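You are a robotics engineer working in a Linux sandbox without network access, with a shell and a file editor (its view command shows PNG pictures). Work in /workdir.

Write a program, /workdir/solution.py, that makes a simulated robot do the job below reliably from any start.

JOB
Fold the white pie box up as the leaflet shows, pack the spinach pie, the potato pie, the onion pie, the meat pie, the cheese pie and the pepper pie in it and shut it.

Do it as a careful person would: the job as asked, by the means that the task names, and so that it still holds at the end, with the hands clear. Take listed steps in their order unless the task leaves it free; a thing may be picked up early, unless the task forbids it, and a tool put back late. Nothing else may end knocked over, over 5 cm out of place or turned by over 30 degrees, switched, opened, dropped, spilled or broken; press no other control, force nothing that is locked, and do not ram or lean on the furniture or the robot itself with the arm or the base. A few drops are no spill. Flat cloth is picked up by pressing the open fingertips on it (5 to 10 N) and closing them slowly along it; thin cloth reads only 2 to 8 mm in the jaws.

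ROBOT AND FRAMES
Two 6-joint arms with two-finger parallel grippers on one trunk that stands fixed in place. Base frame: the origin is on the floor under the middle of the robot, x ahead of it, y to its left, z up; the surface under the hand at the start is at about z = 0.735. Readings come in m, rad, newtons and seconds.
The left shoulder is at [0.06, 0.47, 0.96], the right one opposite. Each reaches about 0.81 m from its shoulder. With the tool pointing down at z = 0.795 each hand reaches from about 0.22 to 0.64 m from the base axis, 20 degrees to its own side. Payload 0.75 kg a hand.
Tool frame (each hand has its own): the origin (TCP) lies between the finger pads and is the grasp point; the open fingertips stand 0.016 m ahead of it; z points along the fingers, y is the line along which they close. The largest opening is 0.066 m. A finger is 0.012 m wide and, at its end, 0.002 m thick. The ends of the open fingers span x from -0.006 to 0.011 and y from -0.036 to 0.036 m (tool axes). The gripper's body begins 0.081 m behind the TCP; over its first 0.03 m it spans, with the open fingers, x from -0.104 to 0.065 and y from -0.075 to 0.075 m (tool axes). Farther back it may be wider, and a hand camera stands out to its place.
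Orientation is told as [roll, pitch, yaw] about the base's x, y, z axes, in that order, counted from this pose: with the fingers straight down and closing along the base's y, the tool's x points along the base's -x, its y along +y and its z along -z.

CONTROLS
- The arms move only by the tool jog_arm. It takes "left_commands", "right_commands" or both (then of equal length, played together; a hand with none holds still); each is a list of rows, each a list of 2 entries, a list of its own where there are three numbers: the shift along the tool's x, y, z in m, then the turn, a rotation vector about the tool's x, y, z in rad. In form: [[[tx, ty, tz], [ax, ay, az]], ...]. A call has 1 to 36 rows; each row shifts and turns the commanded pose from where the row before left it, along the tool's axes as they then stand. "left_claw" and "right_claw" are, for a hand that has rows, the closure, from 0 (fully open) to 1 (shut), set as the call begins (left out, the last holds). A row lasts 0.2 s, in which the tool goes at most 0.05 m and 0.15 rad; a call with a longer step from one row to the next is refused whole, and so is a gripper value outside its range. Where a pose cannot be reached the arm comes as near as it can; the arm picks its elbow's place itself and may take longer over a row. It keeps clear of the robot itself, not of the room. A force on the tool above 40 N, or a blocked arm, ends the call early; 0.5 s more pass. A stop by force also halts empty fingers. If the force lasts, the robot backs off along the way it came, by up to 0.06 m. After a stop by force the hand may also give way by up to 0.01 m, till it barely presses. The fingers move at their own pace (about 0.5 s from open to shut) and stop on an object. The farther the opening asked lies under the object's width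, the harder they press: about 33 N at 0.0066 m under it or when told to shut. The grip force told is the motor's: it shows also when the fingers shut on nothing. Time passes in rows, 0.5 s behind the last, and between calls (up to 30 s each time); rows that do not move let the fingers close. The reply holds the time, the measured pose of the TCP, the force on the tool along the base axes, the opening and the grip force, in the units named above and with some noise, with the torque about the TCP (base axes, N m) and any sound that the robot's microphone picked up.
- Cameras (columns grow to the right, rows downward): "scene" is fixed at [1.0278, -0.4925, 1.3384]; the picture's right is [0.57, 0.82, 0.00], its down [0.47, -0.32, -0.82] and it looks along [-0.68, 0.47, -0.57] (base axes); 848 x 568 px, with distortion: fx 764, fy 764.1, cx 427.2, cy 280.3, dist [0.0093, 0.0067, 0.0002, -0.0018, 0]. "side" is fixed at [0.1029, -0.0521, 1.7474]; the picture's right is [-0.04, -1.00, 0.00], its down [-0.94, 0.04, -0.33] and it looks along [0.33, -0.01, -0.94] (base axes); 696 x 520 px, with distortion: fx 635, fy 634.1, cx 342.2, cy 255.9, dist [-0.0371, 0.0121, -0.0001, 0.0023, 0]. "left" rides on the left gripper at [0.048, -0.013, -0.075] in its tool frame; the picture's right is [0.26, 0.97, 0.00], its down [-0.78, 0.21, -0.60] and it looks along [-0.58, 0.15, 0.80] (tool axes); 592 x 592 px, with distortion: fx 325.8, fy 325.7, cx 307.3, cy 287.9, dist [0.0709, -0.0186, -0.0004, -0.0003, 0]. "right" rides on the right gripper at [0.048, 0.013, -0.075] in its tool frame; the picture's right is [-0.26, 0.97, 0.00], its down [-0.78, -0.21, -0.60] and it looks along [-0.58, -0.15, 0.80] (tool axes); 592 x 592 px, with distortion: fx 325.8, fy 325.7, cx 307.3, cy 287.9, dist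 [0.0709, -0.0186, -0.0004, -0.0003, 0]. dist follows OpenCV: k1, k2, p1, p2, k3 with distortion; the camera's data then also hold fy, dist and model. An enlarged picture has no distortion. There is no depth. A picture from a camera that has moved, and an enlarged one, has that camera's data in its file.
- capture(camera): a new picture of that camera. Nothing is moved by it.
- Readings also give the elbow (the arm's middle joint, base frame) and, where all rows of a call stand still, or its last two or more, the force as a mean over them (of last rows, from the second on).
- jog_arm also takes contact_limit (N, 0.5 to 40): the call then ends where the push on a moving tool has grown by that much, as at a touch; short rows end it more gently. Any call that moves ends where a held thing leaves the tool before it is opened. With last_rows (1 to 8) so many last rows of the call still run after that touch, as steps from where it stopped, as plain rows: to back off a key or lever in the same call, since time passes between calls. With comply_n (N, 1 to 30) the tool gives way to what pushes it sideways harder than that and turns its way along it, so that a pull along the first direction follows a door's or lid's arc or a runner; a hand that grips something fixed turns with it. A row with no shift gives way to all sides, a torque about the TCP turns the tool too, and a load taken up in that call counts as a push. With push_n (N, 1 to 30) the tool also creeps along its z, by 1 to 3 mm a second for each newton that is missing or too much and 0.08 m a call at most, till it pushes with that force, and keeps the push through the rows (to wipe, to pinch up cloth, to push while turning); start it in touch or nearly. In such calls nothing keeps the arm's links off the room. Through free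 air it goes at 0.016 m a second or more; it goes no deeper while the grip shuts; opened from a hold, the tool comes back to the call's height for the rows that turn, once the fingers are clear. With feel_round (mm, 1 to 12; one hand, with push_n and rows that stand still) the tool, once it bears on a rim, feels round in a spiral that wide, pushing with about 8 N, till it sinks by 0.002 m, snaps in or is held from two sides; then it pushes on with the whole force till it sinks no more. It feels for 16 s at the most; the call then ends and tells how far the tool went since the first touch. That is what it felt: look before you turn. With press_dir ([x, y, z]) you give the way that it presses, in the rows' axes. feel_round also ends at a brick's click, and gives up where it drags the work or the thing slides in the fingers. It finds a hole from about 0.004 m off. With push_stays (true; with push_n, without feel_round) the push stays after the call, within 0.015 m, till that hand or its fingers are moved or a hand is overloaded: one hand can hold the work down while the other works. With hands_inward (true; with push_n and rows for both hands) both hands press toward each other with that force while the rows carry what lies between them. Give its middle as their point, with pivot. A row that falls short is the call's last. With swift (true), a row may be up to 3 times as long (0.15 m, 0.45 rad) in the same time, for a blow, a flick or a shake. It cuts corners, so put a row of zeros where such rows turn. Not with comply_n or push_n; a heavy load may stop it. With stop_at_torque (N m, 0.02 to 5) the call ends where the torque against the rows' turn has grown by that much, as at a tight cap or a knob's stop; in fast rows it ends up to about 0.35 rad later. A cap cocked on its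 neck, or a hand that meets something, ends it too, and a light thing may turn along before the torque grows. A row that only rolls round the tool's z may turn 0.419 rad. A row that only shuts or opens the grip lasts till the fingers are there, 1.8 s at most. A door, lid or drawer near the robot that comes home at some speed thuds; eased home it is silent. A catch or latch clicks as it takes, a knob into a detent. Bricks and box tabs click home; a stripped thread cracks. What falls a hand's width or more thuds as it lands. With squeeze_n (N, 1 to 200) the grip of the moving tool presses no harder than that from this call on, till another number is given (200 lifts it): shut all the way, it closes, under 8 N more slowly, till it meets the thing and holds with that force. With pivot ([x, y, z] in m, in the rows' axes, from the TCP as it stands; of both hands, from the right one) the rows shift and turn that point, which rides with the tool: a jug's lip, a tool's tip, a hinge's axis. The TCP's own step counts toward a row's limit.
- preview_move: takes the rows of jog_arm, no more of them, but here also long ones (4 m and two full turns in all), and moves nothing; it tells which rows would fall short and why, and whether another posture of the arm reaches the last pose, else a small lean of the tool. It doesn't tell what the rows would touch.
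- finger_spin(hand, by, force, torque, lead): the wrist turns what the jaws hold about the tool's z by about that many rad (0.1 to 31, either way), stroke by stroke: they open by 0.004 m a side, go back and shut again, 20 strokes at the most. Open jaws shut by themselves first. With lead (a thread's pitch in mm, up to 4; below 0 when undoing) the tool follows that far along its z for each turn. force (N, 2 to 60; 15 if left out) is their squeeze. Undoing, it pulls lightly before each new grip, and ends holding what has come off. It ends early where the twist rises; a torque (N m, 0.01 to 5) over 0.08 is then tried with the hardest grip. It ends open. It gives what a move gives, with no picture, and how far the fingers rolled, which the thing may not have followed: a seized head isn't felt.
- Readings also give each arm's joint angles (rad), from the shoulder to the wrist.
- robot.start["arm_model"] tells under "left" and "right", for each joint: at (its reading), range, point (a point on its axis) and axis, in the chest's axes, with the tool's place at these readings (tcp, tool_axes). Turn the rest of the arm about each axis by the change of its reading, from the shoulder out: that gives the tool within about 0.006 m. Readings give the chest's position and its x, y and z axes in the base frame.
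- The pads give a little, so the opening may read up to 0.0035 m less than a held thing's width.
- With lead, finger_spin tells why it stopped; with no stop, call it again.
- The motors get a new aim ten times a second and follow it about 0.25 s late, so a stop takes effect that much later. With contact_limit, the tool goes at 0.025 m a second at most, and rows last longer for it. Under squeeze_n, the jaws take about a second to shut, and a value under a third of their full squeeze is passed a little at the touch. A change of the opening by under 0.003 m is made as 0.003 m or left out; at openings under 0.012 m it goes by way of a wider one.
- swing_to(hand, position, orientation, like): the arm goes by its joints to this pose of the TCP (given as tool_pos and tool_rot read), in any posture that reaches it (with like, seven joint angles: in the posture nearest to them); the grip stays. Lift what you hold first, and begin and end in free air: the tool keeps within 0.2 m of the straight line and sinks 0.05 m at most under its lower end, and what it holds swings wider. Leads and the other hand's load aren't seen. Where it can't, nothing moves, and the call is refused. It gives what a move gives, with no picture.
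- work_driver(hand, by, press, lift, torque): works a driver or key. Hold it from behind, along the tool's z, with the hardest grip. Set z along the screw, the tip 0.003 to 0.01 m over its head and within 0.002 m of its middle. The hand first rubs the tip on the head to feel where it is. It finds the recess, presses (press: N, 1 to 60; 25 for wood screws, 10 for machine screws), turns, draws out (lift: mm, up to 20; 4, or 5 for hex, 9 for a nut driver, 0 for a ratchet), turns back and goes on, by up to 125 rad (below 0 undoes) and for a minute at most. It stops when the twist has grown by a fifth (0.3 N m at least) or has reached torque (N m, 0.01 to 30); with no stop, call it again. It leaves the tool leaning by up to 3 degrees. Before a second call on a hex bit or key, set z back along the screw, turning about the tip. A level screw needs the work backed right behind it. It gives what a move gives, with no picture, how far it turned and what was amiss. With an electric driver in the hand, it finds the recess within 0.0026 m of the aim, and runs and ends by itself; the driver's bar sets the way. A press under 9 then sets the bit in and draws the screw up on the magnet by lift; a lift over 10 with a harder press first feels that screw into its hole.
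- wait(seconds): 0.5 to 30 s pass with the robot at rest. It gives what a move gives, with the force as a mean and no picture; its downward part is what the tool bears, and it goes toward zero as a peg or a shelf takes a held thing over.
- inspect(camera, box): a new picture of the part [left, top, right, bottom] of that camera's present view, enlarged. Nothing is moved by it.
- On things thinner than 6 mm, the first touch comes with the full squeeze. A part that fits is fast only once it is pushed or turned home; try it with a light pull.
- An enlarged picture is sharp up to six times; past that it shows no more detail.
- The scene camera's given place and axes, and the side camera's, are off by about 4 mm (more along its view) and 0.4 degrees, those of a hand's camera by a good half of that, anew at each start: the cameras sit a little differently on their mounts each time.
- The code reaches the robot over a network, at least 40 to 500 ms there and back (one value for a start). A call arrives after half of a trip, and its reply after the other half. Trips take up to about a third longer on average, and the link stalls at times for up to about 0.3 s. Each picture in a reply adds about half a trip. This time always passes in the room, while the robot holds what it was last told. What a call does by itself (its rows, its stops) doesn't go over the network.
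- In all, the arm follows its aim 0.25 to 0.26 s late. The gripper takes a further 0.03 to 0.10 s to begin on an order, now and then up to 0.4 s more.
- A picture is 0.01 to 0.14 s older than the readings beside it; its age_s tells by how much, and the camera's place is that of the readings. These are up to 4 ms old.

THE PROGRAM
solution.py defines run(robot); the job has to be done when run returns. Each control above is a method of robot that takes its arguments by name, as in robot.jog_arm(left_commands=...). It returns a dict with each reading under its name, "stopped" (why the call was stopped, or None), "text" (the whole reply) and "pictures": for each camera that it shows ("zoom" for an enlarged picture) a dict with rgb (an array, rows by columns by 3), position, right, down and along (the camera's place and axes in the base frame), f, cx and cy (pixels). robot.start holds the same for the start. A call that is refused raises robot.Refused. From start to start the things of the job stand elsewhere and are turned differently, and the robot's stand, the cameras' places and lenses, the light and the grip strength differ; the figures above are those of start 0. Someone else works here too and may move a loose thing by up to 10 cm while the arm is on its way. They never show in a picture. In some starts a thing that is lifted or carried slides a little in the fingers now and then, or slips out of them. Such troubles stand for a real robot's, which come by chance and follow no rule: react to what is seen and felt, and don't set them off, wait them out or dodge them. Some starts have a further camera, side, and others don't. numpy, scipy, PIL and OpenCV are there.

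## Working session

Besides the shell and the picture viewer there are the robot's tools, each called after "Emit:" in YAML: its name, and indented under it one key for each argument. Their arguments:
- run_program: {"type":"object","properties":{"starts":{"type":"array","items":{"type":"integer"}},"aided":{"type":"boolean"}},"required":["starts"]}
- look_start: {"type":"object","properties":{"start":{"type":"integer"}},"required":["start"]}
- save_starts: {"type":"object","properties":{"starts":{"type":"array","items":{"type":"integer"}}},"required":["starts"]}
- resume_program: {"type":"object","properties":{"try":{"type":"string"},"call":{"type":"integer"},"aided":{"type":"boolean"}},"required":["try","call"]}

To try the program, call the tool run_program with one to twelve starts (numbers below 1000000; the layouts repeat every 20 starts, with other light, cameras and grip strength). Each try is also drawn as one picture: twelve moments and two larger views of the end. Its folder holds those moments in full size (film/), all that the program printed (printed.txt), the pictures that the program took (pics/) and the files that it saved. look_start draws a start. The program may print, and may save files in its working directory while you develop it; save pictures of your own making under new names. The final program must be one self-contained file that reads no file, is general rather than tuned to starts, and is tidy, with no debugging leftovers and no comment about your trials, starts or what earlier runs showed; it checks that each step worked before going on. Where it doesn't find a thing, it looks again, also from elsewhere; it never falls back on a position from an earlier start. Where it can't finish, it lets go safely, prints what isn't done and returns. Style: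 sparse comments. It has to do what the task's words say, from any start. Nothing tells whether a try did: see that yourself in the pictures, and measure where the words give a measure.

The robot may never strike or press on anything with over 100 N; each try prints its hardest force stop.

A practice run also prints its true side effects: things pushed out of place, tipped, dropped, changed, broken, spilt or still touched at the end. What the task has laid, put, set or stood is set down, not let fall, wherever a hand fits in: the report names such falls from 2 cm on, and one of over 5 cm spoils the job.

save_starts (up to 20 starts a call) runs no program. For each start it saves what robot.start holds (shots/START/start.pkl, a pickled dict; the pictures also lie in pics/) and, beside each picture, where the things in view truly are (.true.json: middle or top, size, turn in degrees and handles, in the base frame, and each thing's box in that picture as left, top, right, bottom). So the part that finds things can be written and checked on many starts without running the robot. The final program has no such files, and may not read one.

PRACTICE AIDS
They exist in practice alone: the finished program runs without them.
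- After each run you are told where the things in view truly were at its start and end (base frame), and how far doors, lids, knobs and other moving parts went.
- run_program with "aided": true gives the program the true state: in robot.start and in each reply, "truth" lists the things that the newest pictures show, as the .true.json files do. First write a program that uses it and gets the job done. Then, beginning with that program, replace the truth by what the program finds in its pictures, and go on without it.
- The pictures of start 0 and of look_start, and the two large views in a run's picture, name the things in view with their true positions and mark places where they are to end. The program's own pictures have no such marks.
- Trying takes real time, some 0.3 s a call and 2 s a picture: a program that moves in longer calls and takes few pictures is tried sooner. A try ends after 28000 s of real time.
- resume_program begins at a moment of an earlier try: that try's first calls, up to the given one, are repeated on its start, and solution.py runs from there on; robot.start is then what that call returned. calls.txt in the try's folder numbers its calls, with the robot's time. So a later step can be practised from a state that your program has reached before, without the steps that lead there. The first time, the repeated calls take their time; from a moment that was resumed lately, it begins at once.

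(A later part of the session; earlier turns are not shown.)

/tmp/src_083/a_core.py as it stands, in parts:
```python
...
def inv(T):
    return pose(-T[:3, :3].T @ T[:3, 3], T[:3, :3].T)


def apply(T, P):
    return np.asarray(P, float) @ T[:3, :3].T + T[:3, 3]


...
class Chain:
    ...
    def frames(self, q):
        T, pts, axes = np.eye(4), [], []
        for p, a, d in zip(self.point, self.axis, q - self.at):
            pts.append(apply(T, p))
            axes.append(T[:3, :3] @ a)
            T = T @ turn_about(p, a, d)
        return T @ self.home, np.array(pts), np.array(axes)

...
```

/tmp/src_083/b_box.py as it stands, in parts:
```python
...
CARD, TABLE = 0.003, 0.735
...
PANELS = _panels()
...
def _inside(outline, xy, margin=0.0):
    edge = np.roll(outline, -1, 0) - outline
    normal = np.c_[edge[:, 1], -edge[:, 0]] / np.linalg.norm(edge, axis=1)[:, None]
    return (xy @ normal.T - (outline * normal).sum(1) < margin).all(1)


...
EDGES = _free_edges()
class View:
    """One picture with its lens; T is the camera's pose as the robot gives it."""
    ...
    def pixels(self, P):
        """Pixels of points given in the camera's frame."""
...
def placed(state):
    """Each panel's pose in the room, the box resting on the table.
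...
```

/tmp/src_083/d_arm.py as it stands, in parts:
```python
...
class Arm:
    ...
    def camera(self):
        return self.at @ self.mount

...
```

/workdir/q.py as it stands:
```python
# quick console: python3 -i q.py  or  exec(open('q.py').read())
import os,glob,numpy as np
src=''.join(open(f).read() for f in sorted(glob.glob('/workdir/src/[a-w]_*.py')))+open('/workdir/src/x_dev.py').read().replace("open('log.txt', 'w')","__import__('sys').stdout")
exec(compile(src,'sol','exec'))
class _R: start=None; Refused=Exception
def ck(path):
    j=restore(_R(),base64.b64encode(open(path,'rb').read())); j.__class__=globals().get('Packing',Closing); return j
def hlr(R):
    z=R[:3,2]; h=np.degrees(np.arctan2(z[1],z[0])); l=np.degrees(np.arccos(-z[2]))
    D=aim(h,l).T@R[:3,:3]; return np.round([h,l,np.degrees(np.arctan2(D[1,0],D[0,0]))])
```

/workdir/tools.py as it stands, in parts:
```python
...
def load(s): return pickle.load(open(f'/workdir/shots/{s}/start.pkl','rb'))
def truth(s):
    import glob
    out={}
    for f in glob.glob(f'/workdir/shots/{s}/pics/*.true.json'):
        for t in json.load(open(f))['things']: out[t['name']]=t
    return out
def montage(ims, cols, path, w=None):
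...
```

Emit:
run_program:
  starts: [25,27,24,21,23,34]
  aided: true

```text
start 25: the program ran to its end; ended at 792 s after 512 calls; force stops 0; side effects: none; picture: runs/084_start25/film.png
truly, at the start (base frame, m): white pie box middle [0.354, -0.029, 0.736], turned -10.0 degrees; spinach pie middle [0.272, -0.287, 0.75], turned -95.0 degrees; white pie box inside top [0.354, -0.027, 0.738], turned -10.0 degrees; potato pie middle [0.352, -0.286, 0.75], turned -86.0 degrees; onion pie middle [0.432, -0.285, 0.75], turned -77.0 degrees; meat pie middle [0.277, -0.367, 0.75], turned -95.0 degrees; cheese pie middle [0.357, -0.366, 0.75], turned -86.0 degrees; pepper pie middle [0.437, -0.365, 0.75], turned -77.0 degrees; white pie box left side middle [0.243, -0.009, 0.736], turned to 0.0 degrees (shut 90.0, open 0.0); white pie box left front ear middle [0.222, -0.127, 0.736], turned to 0.0 degrees (shut 90.0, open 0.0); white pie box front wall middle [0.333, -0.145, 0.736], turned to -0.0 degrees (shut 90.0, open 0.0); white pie box wall top middle [0.329, -0.17, 0.736], turned to 0.0 degrees (shut 90.0, open 0.0); white pie box inner wall middle [0.324, -0.194, 0.736], turned to 0.0 degrees (shut 90.0, open 0.0); white pie box left back ear middle [0.264, 0.107, 0.736], turned to 0.0 degrees (shut 90.0, open 0.0); white pie box back wall middle [0.375, 0.087, 0.736], turned to -0.0 degrees (shut 90.0, open 0.0); white pie box right side middle [0.465, -0.049, 0.736], turned to 0.0 degrees (shut 90.0, open 0.0)
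truly, at the end (base frame, m): white pie box middle [0.379, -0.006, 0.736], turned 1.0 degrees; spinach pie middle [0.343, -0.061, 0.749], turned 29.0 degrees; white pie box inside top [0.379, -0.004, 0.738], turned 1.0 degrees; potato pie middle [0.283, -0.314, 0.75], turned -92.0 degrees; onion pie middle [0.332, 0.051, 0.749], turned -28.0 degrees; meat pie middle [0.411, -0.053, 0.749], turned -88.0 degrees; cheese pie middle [0.347, -0.366, 0.75], turned -88.0 degrees; pepper pie middle [0.41, 0.054, 0.749], turned -90.0 degrees; white pie box wall top middle [0.381, -0.1, 0.78], turned to 81.8 degrees (shut 90.0, open 0.0); white pie box lid flap middle [0.381, -0.091, 0.77], turned to 88.1 degrees (shut 90.0, open 0.0); white pie box lid middle [0.379, 0.001, 0.783], turned to 90.6 degrees (shut 90.0, open 0.0); white pie box left front ear middle [0.316, -0.101, 0.758], turned to 89.5 degrees (shut 90.0, open 0.0); white pie box left lid wing middle [0.294, -0.004, 0.767], turned to 94.9 degrees (shut 90.0, open 0.0); white pie box inner wall middle [0.381, -0.096, 0.759], turned to 97.1 degrees (shut 90.0, open 0.0); white pie box front wall middle [0.381, -0.103, 0.758], turned to 89.4 degrees (shut 90.0, open 0.0); white pie box left side middle [0.288, -0.008, 0.758], turned to 89.4 degrees (shut 90.0, open 0.0)
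truly, parts that move: white pie box left side turns from 90 (shut) to 0 (open) degrees: 0 at the start, 0 to 140.8 on the way, 89.4 at the end; white pie box left front ear turns from 90 (shut) to 0 (open) degrees: 0 at the start, -10 to 154.4 on the way, 89.5 at the end; white pie box front wall turns from 90 (shut) to 0 (open) degrees: -0 at the start, -3.4 to 91.8 on the way, 89.4 at the end; white pie box wall top turns from 90 (shut) to 0 (open) degrees: 0 at the start, 0 to 83.7 on the way, 81.8 at the end; white pie box inner wall turns from 90 (shut) to 0 (open) degrees: 0 at the start, 0 to 122.5 on the way, 97.1 at the end; white pie box left back ear turns from 90 (shut) to 0 (open) degrees: 0 at the start, -0.8 to 166.2 on the way, 93.6 at the end; white pie box back wall turns from 90 (shut) to 0 (open) degrees: -0 at the start, -4.6 to 90.8 on the way, 37.7 at the end; white pie box right side turns from 90 (shut) to 0 (open) degrees: 0 at the start, 0 to 140.4 on the way, 88.8 at the end

start 27: the program ran to its end; ended at 832 s after 511 calls; force stops 0; side effects: none; picture: runs/084_start27/film.png
truly, at the start (base frame, m): white pie box middle [0.439, 0.042, 0.736], turned 3.0 degrees; spinach pie middle [0.48, -0.206, 0.75], turned -96.0 degrees; white pie box inside top [0.439, 0.043, 0.738], turned 3.0 degrees; potato pie middle [0.56, -0.206, 0.75], turned -87.0 degrees; onion pie middle [0.64, -0.207, 0.75], turned -78.0 degrees; meat pie middle [0.484, -0.286, 0.75], turned -96.0 degrees; cheese pie middle [0.564, -0.286, 0.75], turned -87.0 degrees; pepper pie middle [0.644, -0.286, 0.75], turned -78.0 degrees; white pie box left side middle [0.326, 0.035, 0.736], turned to 0.0 degrees (shut 90.0, open 0.0);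 white pie box left back ear middle [0.319, 0.153, 0.736], turned to 0.0 degrees (shut 90.0, open 0.0); white pie box back wall middle [0.432, 0.16, 0.736], turned to -0.0 degrees (shut 90.0, open 0.0); white pie box left front ear middle [0.332, -0.085, 0.736], turned to -0.0 degrees (shut 90.0, open 0.0); white pie box front wall middle [0.445, -0.076, 0.736], turned to -0.0 degrees (shut 90.0, open 0.0); white pie box left lid wing middle [0.322, 0.27, 0.736], turned to 0.0 degrees (shut 90.0, open 0.0); white pie box wall top middle [0.447, -0.101, 0.736], turned to 0.0 degrees (shut 90.0, open 0.0); white pie box right side middle [0.552, 0.048, 0.736], turned to 0.0 degrees (shut 90.0, open 0.0)
truly, at the end (base frame, m): white pie box middle [0.388, -0.014, 0.736], turned -4.0 degrees; spinach pie middle [0.349, -0.062, 0.749], turned -94.0 degrees; white pie box inside top [0.388, -0.012, 0.738], turned -4.0 degrees; potato pie middle [0.422, -0.01, 0.749], turned -94.0 degrees; onion pie middle [0.352, 0.047, 0.749], turned -33.0 degrees; meat pie middle [0.421, -0.066, 0.749], turned -94.0 degrees; cheese pie middle [0.354, -0.009, 0.749], turned -93.0 degrees; pepper pie middle [0.429, 0.04, 0.749], turned -2.0 degrees; white pie box wall top middle [0.382, -0.107, 0.78], turned to 79.7 degrees (shut 90.0, open 0.0); white pie box left front ear middle [0.318, -0.103, 0.757], turned to 89.6 degrees (shut 90.0, open 0.0); white pie box lid middle [0.389, -0.009, 0.776], turned to 92.2 degrees (shut 90.0, open 0.0); white pie box inner wall middle [0.382, -0.104, 0.76], turned to 99.2 degrees (shut 90.0, open 0.0); white pie box front wall middle [0.382, -0.111, 0.758], turned to 89.4 degrees (shut 90.0, open 0.0); white pie box lid flap middle [0.382, -0.1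, 0.756], turned to 88.0 degrees (shut 90.0, open 0.0); white pie box left lid wing middle [0.303, -0.005, 0.76], turned to 95.8 degrees (shut 90.0, open 0.0); white pie box left side middle [0.298, -0.008, 0.758], turned to 91.7 degrees (shut 90.0, open 0.0)
truly, parts that move: white pie box left side turns from 90 (shut) to 0 (open) degrees: 0 at the start, 0 to 140.5 on the way, 91.7 at the end; white pie box left back ear turns from 90 (shut) to 0 (open) degrees: 0 at the start, -1.5 to 170.8 on the way, 95.7 at the end; white pie box back wall turns from 90 (shut) to 0 (open) degrees: -0 at the start, -3.9 to 90.9 on the way, 38 at the end; white pie box left front ear turns from 90 (shut) to 0 (open) degrees: -0 at the start, -9.4 to 149.9 on the way, 89.6 at the end; white pie box front wall turns from 90 (shut) to 0 (open) degrees: -0 at the start, -2.8 to 91.5 on the way, 89.4 at the end; white pie box left lid wing turns from 90 (shut) to 0 (open) degrees: 0 at the start, 0 to 167.2 on the way, 95.8 at the end; white pie box wall top turns from 90 (shut) to 0 (open) degrees: 0 at the start, 0 to 85.6 on the way, 79.7 at the end; white pie box right side turns from 90 (shut) to 0 (open) degrees: 0 at the start, 0 to 139.6 on the way, 88.5 at the end

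start 24: the program ran to its end; ended at 101 s after 50 calls; force stops 1, the hardest at 40 N; side effects: pie box flap is still touched; picture: runs/084_start24/film.png
truly, at the start (base frame, m): white pie box middle [0.408, 0.109, 0.736], turned 39.0 degrees; spinach pie middle [0.372, -0.209, 0.75], turned -109.0 degrees; white pie box inside top [0.407, 0.111, 0.738], turned 39.0 degrees; potato pie middle [0.45, -0.227, 0.75], turned -100.0 degrees; onion pie middle [0.528, -0.246, 0.75], turned -91.0 degrees; meat pie middle [0.357, -0.288, 0.75], turned -109.0 degrees; cheese pie middle [0.435, -0.306, 0.75], turned -100.0 degrees; pepper pie middle [0.513, -0.324, 0.75], turned -91.0 degrees; white pie box left side middle [0.32, 0.038, 0.736], turned to 0.0 degrees (shut 90.0, open 0.0); white pie box left front ear middle [0.396, -0.055, 0.736], turned to 0.0 degrees (shut 90.0, open 0.0); pierced wind cover middle [0.432, -0.455, 0.77], turned -90.0 degrees; baking tray middle [0.444, -0.267, 0.739], turned -103.0 degrees; white pie box front wall middle [0.482, 0.017, 0.736], turned to -0.0 degrees (shut 90.0, open 0.0); bowl grommet middle [0.337, -0.45, 0.755], turned -90.0 degrees; white pie box left back ear middle [0.247, 0.13, 0.736], turned to 0.0 degrees (shut 90.0, open 0.0); white pie box wall top middle [0.498, -0.002, 0.736], turned to -0.0 degrees (shut 90.0, open 0.0)
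truly, at the end (base frame, m): white pie box middle [0.406, 0.082, 0.737], turned 9.0 degrees; spinach pie middle [0.372, -0.209, 0.75], turned -109.0 degrees; white pie box inside top [0.406, 0.084, 0.738], turned 9.0 degrees; potato pie middle [0.45, -0.227, 0.75], turned -100.0 degrees; onion pie middle [0.528, -0.246, 0.75], turned -91.0 degrees; meat pie middle [0.357, -0.288, 0.75], turned -109.0 degrees; cheese pie middle [0.435, -0.306, 0.75], turned -100.0 degrees; pepper pie middle [0.513, -0.324, 0.75], turned -91.0 degrees; white pie box lid flap middle [0.352, 0.418, 0.741], turned to 0.3 degrees (shut 90.0, open 0.0); white pie box lid middle [0.369, 0.311, 0.738], turned to 1.1 degrees (shut 90.0, open 0.0); white pie box right lid wing middle [0.471, 0.33, 0.739], turned to 0.1 degrees (shut 90.0, open 0.0); white pie box left lid wing middle [0.266, 0.297, 0.739], turned to 0.1 degrees (shut 90.0, open 0.0); white pie box back wall middle [0.387, 0.199, 0.737], turned to 0.1 degrees (shut 90.0, open 0.0); bowl grommet middle [0.337, -0.45, 0.755], turned -90.0 degrees; white pie box right back ear middle [0.499, 0.216, 0.737], turned to 0.0 degrees (shut 90.0, open 0.0); white pie box left back ear middle [0.276, 0.18, 0.737], turned to 0.0 degrees (shut 90.0, open 0.0)
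truly, parts that move: white pie box left side turns from 90 (shut) to 0 (open) degrees: 0 at the start, 0 to 0 on the way, 0 at the end; white pie box left front ear turns from 90 (shut) to 0 (open) degrees: 0 at the start, 0 to 0 on the way, 0 at the end; white pie box front wall turns from 90 (shut) to 0 (open) degrees: -0 at the start, -0 to -0 on the way, -0 at the end; white pie box left back ear turns from 90 (shut) to 0 (open) degrees: 0 at the start, 0 to 0 on the way, 0 at the end; white pie box wall top turns from 90 (shut) to 0 (open) degrees: -0 at the start, -0 to 0.1 on the way, 0.1 at the end; white pie box back wall turns from 90 (shut) to 0 (open) degrees: -0 at the start, -0 to 0.1 on the way, 0.1 at the end; white pie box left lid wing turns from 90 (shut) to 0 (open) degrees: 0 at the start, 0 to 0.1 on the way, 0.1 at the end; white pie box lid turns from 90 (shut) to 0 (open) degrees: 0 at the start, 0 to 1.1 on the way, 1.1 at the end
EXC

start 21: the program ran to its end; ended at 965 s after 496 calls; force stops 1, the hardest at 40 N; side effects: pie box front is still touched; pie box inner is still touched; pie box lid is still touched; pie box flap is still touched; picture: runs/084_start21/film.png
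truly, at the start (base frame, m): white pie box middle [0.509, 0.02, 0.736], turned -10.0 degrees; spinach pie middle [0.378, -0.237, 0.75], turned -109.0 degrees; white pie box inside top [0.509, 0.021, 0.738], turned -10.0 degrees; potato pie middle [0.455, -0.256, 0.75], turned -100.0 degrees; onion pie middle [0.533, -0.275, 0.75], turned -91.0 degrees; meat pie middle [0.362, -0.316, 0.75], turned -109.0 degrees; cheese pie middle [0.44, -0.335, 0.75], turned -100.0 degrees; pepper pie middle [0.518, -0.353, 0.75], turned -91.0 degrees; white pie box left side middle [0.397, 0.039, 0.736], turned to 0.0 degrees (shut 90.0, open 0.0); white pie box left front ear middle [0.377, -0.08, 0.736], turned to -0.0 degrees (shut 90.0, open 0.0); white pie box front wall middle [0.489, -0.097, 0.736], turned to -0.0 degrees (shut 90.0, open 0.0); white pie box left back ear middle [0.417, 0.154, 0.736], turned to 0.0 degrees (shut 90.0, open 0.0); white pie box wall top middle [0.485, -0.122, 0.736], turned to 0.0 degrees (shut 90.0, open 0.0); white pie box inner wall middle [0.481, -0.146, 0.736], turned to 0.0 degrees (shut 90.0, open 0.0); baking tray middle [0.449, -0.296, 0.739], turned -103.0 degrees; bowl grommet middle [0.337, -0.5, 0.755], turned -90.0 degrees
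truly, at the end (base frame, m): white pie box middle [0.378, -0.016, 0.736], turned -3.0 degrees; spinach pie middle [0.332, -0.062, 0.749], turned -95.0 degrees; white pie box inside top [0.378, -0.014, 0.738], turned -3.0 degrees; potato pie middle [0.414, -0.011, 0.749], turned -99.0 degrees; onion pie middle [0.343, 0.037, 0.749], turned -88.0 degrees; meat pie middle [0.409, -0.063, 0.749], turned -95.0 degrees; cheese pie middle [0.339, -0.009, 0.749], turned -92.0 degrees; pepper pie middle [0.409, 0.033, 0.749], turned -108.0 degrees; white pie box wall top middle [0.373, -0.109, 0.78], turned to 75.9 degrees (shut 90.0, open 0.0); white pie box lid middle [0.379, 0.001, 0.827], turned to 57.3 degrees (shut 90.0, open 0.0); white pie box inner wall middle [0.373, -0.105, 0.76], turned to 102.9 degrees (shut 90.0, open 0.0); white pie box front wall middle [0.373, -0.112, 0.758], turned to 89.6 degrees (shut 90.0, open 0.0); white pie box left front ear middle [0.308, -0.106, 0.759], turned to 89.9 degrees (shut 90.0, open 0.0); white pie box right front ear middle [0.438, -0.113, 0.759], turned to 89.6 degrees (shut 90.0, open 0.0); white pie box lid flap middle [0.374, -0.089, 0.862], turned to 75.8 degrees (shut 90.0, open 0.0); white pie box left lid wing middle [0.277, 0.0, 0.821], turned to 31.8 degrees (shut 90.0, open 0.0)
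truly, parts that move: white pie box left side turns from 90 (shut) to 0 (open) degrees: 0 at the start, 0 to 140.6 on the way, 90.5 at the end; white pie box left front ear turns from 90 (shut) to 0 (open) degrees: -0 at the start, -9.6 to 159.2 on the way, 89.9 at the end; white pie box front wall turns from 90 (shut) to 0 (open) degrees: -0 at the start, -3.1 to 91.6 on the way, 89.6 at the end; white pie box left back ear turns from 90 (shut) to 0 (open) degrees: 0 at the start, -0.9 to 166.3 on the way, 95.5 at the end; white pie box wall top turns from 90 (shut) to 0 (open) degrees: 0 at the start, 0 to 84.1 on the way, 75.9 at the end; white pie box inner wall turns from 90 (shut) to 0 (open) degrees: 0 at the start, 0 to 113.4 on the way, 102.9 at the end; white pie box back wall turns from 90 (shut) to 0 (open) degrees: -0 at the start, -4.4 to 90.6 on the way, 38.6 at the end; white pie box left lid wing turns from 90 (shut) to 0 (open) degrees: 0 at the start, 0 to 119.8 on the way, 31.8 at the end
EXC

start 23: the program ran to its end; ended at 930 s after 510 calls; force stops 0; side effects: none; picture: runs/084_start23/film.png
truly, at the start (base frame, m): white pie box middle [0.424, 0.06, 0.736], turned -7.0 degrees; spinach pie middle [0.469, -0.24, 0.75], turned -82.0 degrees; white pie box inside top [0.424, 0.061, 0.738], turned -7.0 degrees; potato pie middle [0.546, -0.22, 0.75], turned -73.0 degrees; onion pie middle [0.624, -0.201, 0.75], turned -64.0 degrees; meat pie middle [0.492, -0.317, 0.75], turned -82.0 degrees; cheese pie middle [0.57, -0.297, 0.75], turned -73.0 degrees; pepper pie middle [0.647, -0.277, 0.75], turned -64.0 degrees; white pie box left side middle [0.312, 0.074, 0.736], turned to 0.0 degrees (shut 90.0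, open 0.0); white pie box left front ear middle [0.297, -0.045, 0.736], turned to -0.0 degrees (shut 90.0, open 0.0); white pie box front wall middle [0.409, -0.058, 0.736], turned to -0.0 degrees (shut 90.0, open 0.0); white pie box wall top middle [0.406, -0.082, 0.736], turned to 0.0 degrees (shut 90.0, open 0.0); pierced wind cover middle [0.432, -0.455, 0.77], turned -90.0 degrees; white pie box inner wall middle [0.403, -0.107, 0.736], turned to 0.0 degrees (shut 90.0, open 0.0); bowl grommet middle [0.337, -0.45, 0.755], turned -90.0 degrees; white pie box left back ear middle [0.327, 0.191, 0.736], turned to 0.0 degrees (shut 90.0, open 0.0)
truly, at the end (base frame, m): white pie box middle [0.391, -0.011, 0.736], turned 0.0 degrees; spinach pie middle [0.351, -0.06, 0.749], turned -30.0 degrees; white pie box inside top [0.391, -0.009, 0.738], turned 0.0 degrees; potato pie middle [0.419, -0.01, 0.749], turned -29.0 degrees; onion pie middle [0.351, 0.044, 0.749], turned -29.0 degrees; meat pie middle [0.424, -0.063, 0.749], turned -89.0 degrees; cheese pie middle [0.356, -0.01, 0.749], turned 1.0 degrees; pepper pie middle [0.428, 0.042, 0.749], turned 1.0 degrees; white pie box wall top middle [0.391, -0.104, 0.78], turned to 81.7 degrees (shut 90.0, open 0.0); white pie box left front ear middle [0.327, -0.104, 0.758], turned to 89.6 degrees (shut 90.0, open 0.0); white pie box lid middle [0.391, -0.005, 0.776], turned to 92.4 degrees (shut 90.0, open 0.0); white pie box inner wall middle [0.391, -0.1, 0.759], turned to 97.2 degrees (shut 90.0, open 0.0); white pie box left lid wing middle [0.306, -0.007, 0.76], turned to 95.4 degrees (shut 90.0, open 0.0); white pie box front wall middle [0.391, -0.107, 0.758], turned to 89.4 degrees (shut 90.0, open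 0.0); white pie box left side middle [0.3, -0.01, 0.758], turned to 90.7 degrees (shut 90.0, open 0.0); white pie box lid flap middle [0.391, -0.097, 0.756], turned to 87.8 degrees (shut 90.0, open 0.0)
truly, parts that move: white pie box left side turns from 90 (shut) to 0 (open) degrees: 0 at the start, 0 to 139.7 on the way, 90.7 at the end; white pie box left front ear turns from 90 (shut) to 0 (open) degrees: -0 at the start, -7.7 to 146.3 on the way, 89.6 at the end; white pie box front wall turns from 90 (shut) to 0 (open) degrees: -0 at the start, -0.7 to 91 on the way, 89.4 at the end; white pie box wall top turns from 90 (shut) to 0 (open) degrees: 0 at the start, 0 to 98.4 on the way, 81.7 at the end; white pie box inner wall turns from 90 (shut) to 0 (open) degrees: 0 at the start, 0 to 109.9 on the way, 97.2 at the end; white pie box left back ear turns from 90 (shut) to 0 (open) degrees: 0 at the start, -1.5 to 165.1 on the way, 95.2 at the end; white pie box back wall turns from 90 (shut) to 0 (open) degrees: -0 at the start, -4.3 to 90.8 on the way, 39.1 at the end; white pie box left lid wing turns from 90 (shut) to 0 (open) degrees: 0 at the start, 0 to 163.1 on the way, 95.4 at the end

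start 34: the program ran to its end; ended at 860 s after 484 calls; force stops 1, the hardest at 40 N; side effects: pie box front is still touched; pie box roll is still touched; pie box inner is still touched; pie box lid is still touched; picture: runs/084_start34/film.png
truly, at the start (base frame, m): white pie box middle [0.384, 0.065, 0.736], turned 3.0 degrees; spinach pie middle [0.324, -0.207, 0.75], turned -97.0 degrees; white pie box inside top [0.384, 0.067, 0.738], turned 3.0 degrees; potato pie middle [0.404, -0.21, 0.75], turned -88.0 degrees; onion pie middle [0.484, -0.212, 0.75], turned -79.0 degrees; meat pie middle [0.325, -0.287, 0.75], turned -97.0 degrees; cheese pie middle [0.405, -0.29, 0.75], turned -88.0 degrees; pepper pie middle [0.485, -0.292, 0.75], turned -79.0 degrees; pierced wind cover middle [0.382, -0.405, 0.77], turned -90.0 degrees; baking tray middle [0.406, -0.25, 0.739], turned -91.0 degrees; bowl grommet middle [0.287, -0.4, 0.755], turned -90.0 degrees; white pie box front wall middle [0.39, -0.053, 0.736], turned to -0.0 degrees (shut 90.0, open 0.0); white pie box left side middle [0.271, 0.06, 0.736], turned to 0.0 degrees (shut 90.0, open 0.0); white pie box wall top middle [0.391, -0.078, 0.736], turned to 0.0 degrees (shut 90.0, open 0.0); white pie box left front ear middle [0.277, -0.061, 0.736], turned to 0.0 degrees (shut 90.0, open 0.0); brass shaft sleeve middle [0.282, -0.48, 0.775], turned -90.0 degrees
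truly, at the end (base frame, m): white pie box middle [0.381, -0.014, 0.736], turned -2.0 degrees; spinach pie middle [0.31, -0.203, 0.75], turned -104.0 degrees; white pie box inside top [0.381, -0.013, 0.738], turned -2.0 degrees; potato pie middle [0.407, -0.012, 0.749], turned -94.0 degrees; onion pie middle [0.34, 0.035, 0.749], turned -90.0 degrees; meat pie middle [0.411, -0.063, 0.749], turned -94.0 degrees; cheese pie middle [0.342, -0.011, 0.749], turned -94.0 degrees; pepper pie middle [0.41, 0.039, 0.749], turned -97.0 degrees; white pie box wall top middle [0.378, -0.108, 0.78], turned to 74.6 degrees (shut 90.0, open 0.0); white pie box lid middle [0.382, 0.008, 0.834], turned to 51.8 degrees (shut 90.0, open 0.0); white pie box front wall middle [0.377, -0.111, 0.758], turned to 89.7 degrees (shut 90.0, open 0.0); white pie box inner wall middle [0.378, -0.104, 0.76], turned to 104.1 degrees (shut 90.0, open 0.0); white pie box left front ear middle [0.313, -0.105, 0.759], turned to 90.0 degrees (shut 90.0, open 0.0); white pie box right front ear middle [0.442, -0.11, 0.759], turned to 89.6 degrees (shut 90.0, open 0.0); white pie box lid flap middle [0.379, -0.079, 0.878], turned to 76.4 degrees (shut 90.0, open 0.0); white pie box left lid wing middle [0.283, 0.003, 0.827], turned to 41.1 degrees (shut 90.0, open 0.0)
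truly, parts that move: white pie box front wall turns from 90 (shut) to 0 (open) degrees: -0 at the start, -8 to 91.7 on the way, 89.7 at the end; white pie box left side turns from 90 (shut) to 0 (open) degrees: 0 at the start, 0 to 139.4 on the way, 89.6 at the end; white pie box wall top turns from 90 (shut) to 0 (open) degrees: 0 at the start, 0 to 82.8 on the way, 74.6 at the end; white pie box left front ear turns from 90 (shut) to 0 (open) degrees: 0 at the start, -7 to 157 on the way, 90 at the end; white pie box left back ear turns from 90 (shut) to 0 (open) degrees: 0 at the start, -0.6 to 167.1 on the way, 94.6 at the end; white pie box back wall turns from 90 (shut) to 0 (open) degrees: -0 at the start, -3.4 to 90.7 on the way, 38.6 at the end; white pie box lid turns from 90 (shut) to 0 (open) degrees: 0 at the start, -3.4 to 51.8 on the way, 51.8 at the end; white pie box left lid wing turns from 90 (shut) to 0 (open) degrees: 0 at the start, 0 to 114.3 on the way, 41.1 at the end
EXC
```

```bash
cd /workdir; for s in 25 21; do echo == $s; grep -v '^    \|^  File\|^@\|^CHECK\|^left\|^right' runs/084_start$s/log.txt | cut -c1-130 | tr '\n' '|' | sed 's/CHANGE //g; s/|STEP/\nSTEP/g'; echo; done; tail -n 12 runs/084_start24/log.txt | cut -c1-150
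```

```text
== 25
STEP 0|look 36 over x=-5.6 y=-3.6 yaw=0.1
STEP 1|edge 0.3705982746481897|look left [408.4  45.2 736.3] [ 0.1 -0.1 -2.9] 0.95 281|take lip 0.0019
STEP 2|look 56 take ('side', 1) lip=-3 x=10.4 y=-1.5 yaw=1.0 pitch=-2|take ('side', 1) 0.0019
STEP 3|look 74 take ('side', -1) lid=-3 x=-7.4 y=-0.8 yaw=-1.0 pitch=-2|take ('side', -1) 0.0022|look 94 over side-=-2 ear-=-3 side+=-4 x=-1.6 y=0.4 yaw=0.2 pitch=4
STEP 4|look 119 over side-=-13 heel-=2 side+=-4 heel+=-5 x=-1.6 y=-1.6 yaw=-0.2
STEP 5|look 147 over side-=5 ear-=8 ear+=-3 x=-1.1 y=2.6 yaw=0.2
STEP 6|look 153 take ('side', -1) x=-0.0 y=-0.0 yaw=-0.1|take ('side', -1) 0.0019|look 162 take inner x=-5.5 y=-1.6 yaw=0.2|take inner 0.0019
STEP 7|[-47.  -78.8  14.1]
STEP 8|look 190 pinched top=-9 inner=8 side+=6 x=-4.2 y=-2.0 yaw=0.0|# 206 ['heard: click, click']
STEP 9|look 218 over top=2 inner=-3 x=-3.9 y=-2.2 yaw=-0.0
STEP 10|look 225 take ('side', -1) x=-0.0 y=0.4 yaw=0.1|take ('side', -1) 0.0019|look 235 take ('wing', -1) x=-3.1 y=-2.1 yaw=-0.1|take ('wing', -1) 0.0019|look 249 take ('wing', 1) side-=-2 back=-2 x=-5.1 y=0.2 yaw=0.5 roll=-2 pitch=2|take ('wing', 1) 0.0019|look 263 take lip side-=3 x=-4.7 y=-0.6 yaw=-0.6 roll=2 pitch=2|take lip 0.0019
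STEP 11|look 278 over back=2 x=-4.1 y=3.2 yaw=0.2 pitch=2|look 283 flap x=-0.1 y=0.7 yaw=-0.1|look 301 over x=0.7 y=-1.4 yaw=-0.9|look 306 flap x=-0.2 y=0.7 yaw=0.1|look 324 over x=-2.2 y=3.9 yaw=2.0|look 329 flap wing-=-2 wing+=5 x=0.3 y=0.5 yaw=-0.1|look 345 over x=0.0 y=-2.4 yaw=-0.8
STEP 12|take ('wing', -1) 0.0019|look 365 lifted ear+=11 x=-1.9 y=1.5 yaw=1.3
STEP 13|look 381 over lid=-5 lip=3 x=-1.1 y=1.5 yaw=0.0|spinach -35 8 opening 0.0406 6.3 [ 0.6 -0.   0.4]|look 394 carrying x=-0.4 y=-0.4 yaw=0.3|potato 94 8 opening 0.0538 2.2 [-1.   0.9  0.3]|stopped: stopped in row 2 (right hand): the held thing left the tool; the commanded pose is now the measured one|onion 43 8 opening 0.0415 7.9 [-0.9 -0.1  0.2]|meat 85 8 opening 0.0545 2.7 [-1.5 -0.3  0.4]|cheese 94 8 opening 0.0439 4.9 [-1.   1.3  0.3]|stopped: stopped in row 4 (right hand): the held thing left the tool; the commanded pose is now the measured one|pepper 103 26 opening 0.0626 1.7 [-0.9  1.4  0.5]|look 469 carrying side-=-2 heel-=-3 back=-14 x=-0.9 y=-0.8 yaw=-1.3|look 480 over x=-0.1 y=-0.3 yaw=-0.1
STEP 14|[  0.8 -89.4  37.6] 0.0158
STEP 15|look 512 over lip=15 x=-0.7 y=-2.6 yaw=0.6|
== 21
STEP 0|look 36 over x=-9.6 y=-1.4 yaw=-0.1
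STEP 1|edge 0.36997344470582916|look left [433.4  48.8 736.7] [-0.  0. -2.] 0.97 281|take lip 0.0019
STEP 2|look 56 take ('side', 1) lip=-3 x=7.4 y=1.2 yaw=2.3|take ('side', 1) 0.0019
STEP 3|look 74 take ('side', -1) lid=-3 wing+=2 x=-24.0 y=0.4 yaw=-1.5 pitch=-3|take ('side', -1) 0.0022|look 94 over side-=-2 ear-=-2 side+=-2 x=-7.4 y=2.4 yaw=0.3 pitch=4
STEP 4|look 119 over side-=-14 heel-=3 side+=-4 heel+=-5 x=-0.9 y=-1.6 yaw=-0.2
STEP 5|look 147 over side-=3 ear-=12 heel-=-2 ear+=-4 x=-2.9 y=3.0 yaw=-0.1
STEP 6|look 153 take ('side', -1) x=0.1 y=-0.2 yaw=-0.0|take ('side', -1) 0.0019|look 162 take inner x=-9.8 y=10.0 yaw=0.7|take inner 0.0019
STEP 7|[-46.8 -85.4  13.7]
STEP 8|look 190 pinched ear-=-4 top=-2 side+=5 ear+=12 x=-12.5 y=4.2 yaw=0.2|# 201 ['heard: click, click']
STEP 9|look 213 over top=3 inner=-4 x=4.1 y=-7.9 yaw=0.0
STEP 10|look 220 take ('side', -1) x=0.0 y=0.0 yaw=0.0|take ('side', -1) 0.0019|look 230 take ('wing', -1) x=-9.3 y=-3.1 yaw=-0.3|take ('wing', -1) 0.0019|look 244 take ('wing', 1) side-=-2 back=-2 x=-8.7 y=-0.9 yaw=0.2 roll=-2 pitch=2|take ('wing', 1) 0.0019|look 258 take lip side-=3 back=2 lip=-2 x=-8.0 y=-2.2 yaw=-0.8 roll=3 pitch=2|take lip 0.0019
STEP 11|look 273 over back=2 x=-7.6 y=0.1 yaw=-0.1 pitch=2|look 278 flap x=-0.0 y=0.7 yaw=-0.0|look 296 over wing-=-31 x=0.5 y=-1.1 yaw=-0.7|look 301 flap x=-0.1 y=0.3 yaw=-0.1|look 319 over x=-3.6 y=3.2 yaw=1.8|look 324 flap wing+=-47 x=0.7 y=0.3 yaw=-0.2|look 340 over x=0.3 y=-1.3 yaw=-0.5
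STEP 12|take ('wing', -1) 0.0019|look 360 lifted x=-2.5 y=1.5 yaw=0.9
STEP 13|look 376 over wing-=-30 lid=-5 lip=2 x=-1.3 y=1.6 yaw=0.2|spinach 71 8 opening 0.0448 3.5 [-1.2  2.7  0. ]|look 391 carrying x=-0.1 y=-0.4 yaw=-0.0|potato 80 8 opening 0.0416 7.5 [ 1.7  1.8 -0.2]|onion 89 8 opening 0.0435 5.7 [ 0.9 -0.7  1.4]|meat 71 8 opening 0.0394 5.8 [2.4 0.5 0.5]|cheese 80 8 opening 0.0421 2.9 [ 2.1  1.7 -0.1]|pepper 89 20 opening 0.041 7.3 [1.7 0.2 0.3]|look 473 carrying back=-13 x=-6.9 y=-5.2 yaw=-1.5|look 484 over x=0.2 y=0.2 yaw=0.0
STEP 14|[ -0.3 -91.2  36.7] 0.0167|stopped: stopped in row 4 (left hand): the force on the tool passed its limit at 40 N (the readings are from after the stop); the|Traceback (most recent call last):|<run_path>.Blocked: a hand ran into something||
  File "solution.py", line 752, in move
    return self.rig.follow(paths, free=False, **options)
           ~~~~~~~~~~~~~~~^^^^^^^^^^^^^^^^^^^^^^^^^^^^^^
  File "solution.py", line 558, in follow
    return self.play({arm: arm.joints(path) for arm, path in paths.items()}, **options)
           ~~~~~~~~~^^^^^^^^^^^^^^^^^^^^^^^^^^^^^^^^^^^^^^^^^^^^^^^^^^^^^^^^^^^^^^^^^^^
  File "solution.py", line 521, in play
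    waiting = self.send(waiting, options)
  File "solution.py", line 555, in send
    raise Blocked('a hand ran into something')
<run_path>.Blocked: a hand ran into something
```

```bash
cd /workdir
cat > src/c_track.py <<'E'


RIMS = [(name, p, n, cut) for name, (p, n, cut) in EDGES.items()]
POSE_KEYS = ('x', 'y', 'yaw')


def first_hit(frames, eye, P, skip=None):
    """How far along the ray from the eye to each point the nearest panel lies, and that panel's number."""
    depth, which = np.full(len(P), np.inf), np.full(len(P), -1)
    for k, (name, F) in enumerate(frames.items()):
        I = inv(F)
        e, d = apply(I, eye), (P - eye) @ I[:3, :3].T
        for z in (-CARD / 2, CARD / 2):
            t = (z - e[2]) / (d[:, 2] + 1e-12)
            near = (t > 0) & (t < depth) & (skip != k)
            near[near] = _inside(PANELS[name][2], e[:2] + t[near, None] * d[near, :2])
            depth[near], which[near] = t[near], k
    return depth, which
E
cat > t_track.py <<'E'
import sys,glob,pickle
exec(open('/workdir/q.py').read())
from tools import montage
def loadrec(f):
    r=pickle.load(open(f,'rb')); vs={}
    for k,d in r['views'].items():
        v=View.__new__(View); v.rgb=cv2.imdecode(d['png'],1); v.f,v.c,v.dist,v.T=d['f'],d['c'],d['dist'],d['T']; v.size=np.array(v.rgb.shape[1::-1]); v.camera=d['camera']; vs[k]=v
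    r['views']=vs; return r
def draw(v,camera,state,scale=1):
    im=cv2.resize(v.rgb,None,fx=scale,fy=scale,interpolation=cv2.INTER_CUBIC); fr=placed(state); eye=camera[:3,3]
    for k,(name,F) in enumerate(fr.items()):
        p,n,cut=EDGES[name]; s=np.sign(apply(inv(F),eye)[2])
        P=apply(F,np.c_[p,np.full(len(p),s*CARD/2)])
        d,_=first_hit(fr,eye,P,np.full(len(P),k)); vis=d>1-0.001/np.linalg.norm(P-eye,axis=1)
        Q=apply(inv(camera),P); px=v.pixels(Q)
        for q,c in zip(px[vis&(Q[:,2]>.02)],cut[vis&(Q[:,2]>.02)]): cv2.circle(im,tuple(np.round(((q+.5)*scale-.5)*16).astype(int)),16,(0,255,0) if c else (0,120,255),-1,cv2.LINE_AA,4)
    return im
E
ls runs/084_start27/rec* | wc -l; python3 - <<'E'
exec(open('/workdir/t_track.py').read())
ims=[]
for f in ('runs/084_start27/rec_0147.pkl','runs/084_start25/rec_0345.pkl'):
    fs=sorted(glob.glob(f[:-12]+'rec*')); f=min(fs,key=lambda g:abs(int(g[-8:-4])-int(f[-8:-4])))
    r=loadrec(f); st={**r['state'],**r['true']}; print(f,r['tag'],list(r['views']),[v.rgb.shape for v in r['views'].values()])
    for k,v in r['views'].items():
        if k in (r['arm'],'scene'): ims.append(cv2.resize(draw(v,v.camera,st),None,fx=1,fy=1))
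montage(ims,2,'pics/m1.png')
E
```

```text
27
runs/084_start27/rec_0147.pkl over ['left', 'right', 'scene', 'side'] [(592, 592, 3), (592, 592, 3), (572, 848, 3), (517, 696, 3)]
runs/084_start25/rec_0345.pkl over ['left', 'right', 'scene', 'side'] [(592, 592, 3), (592, 592, 3), (572, 848, 3), (517, 696, 3)]
```

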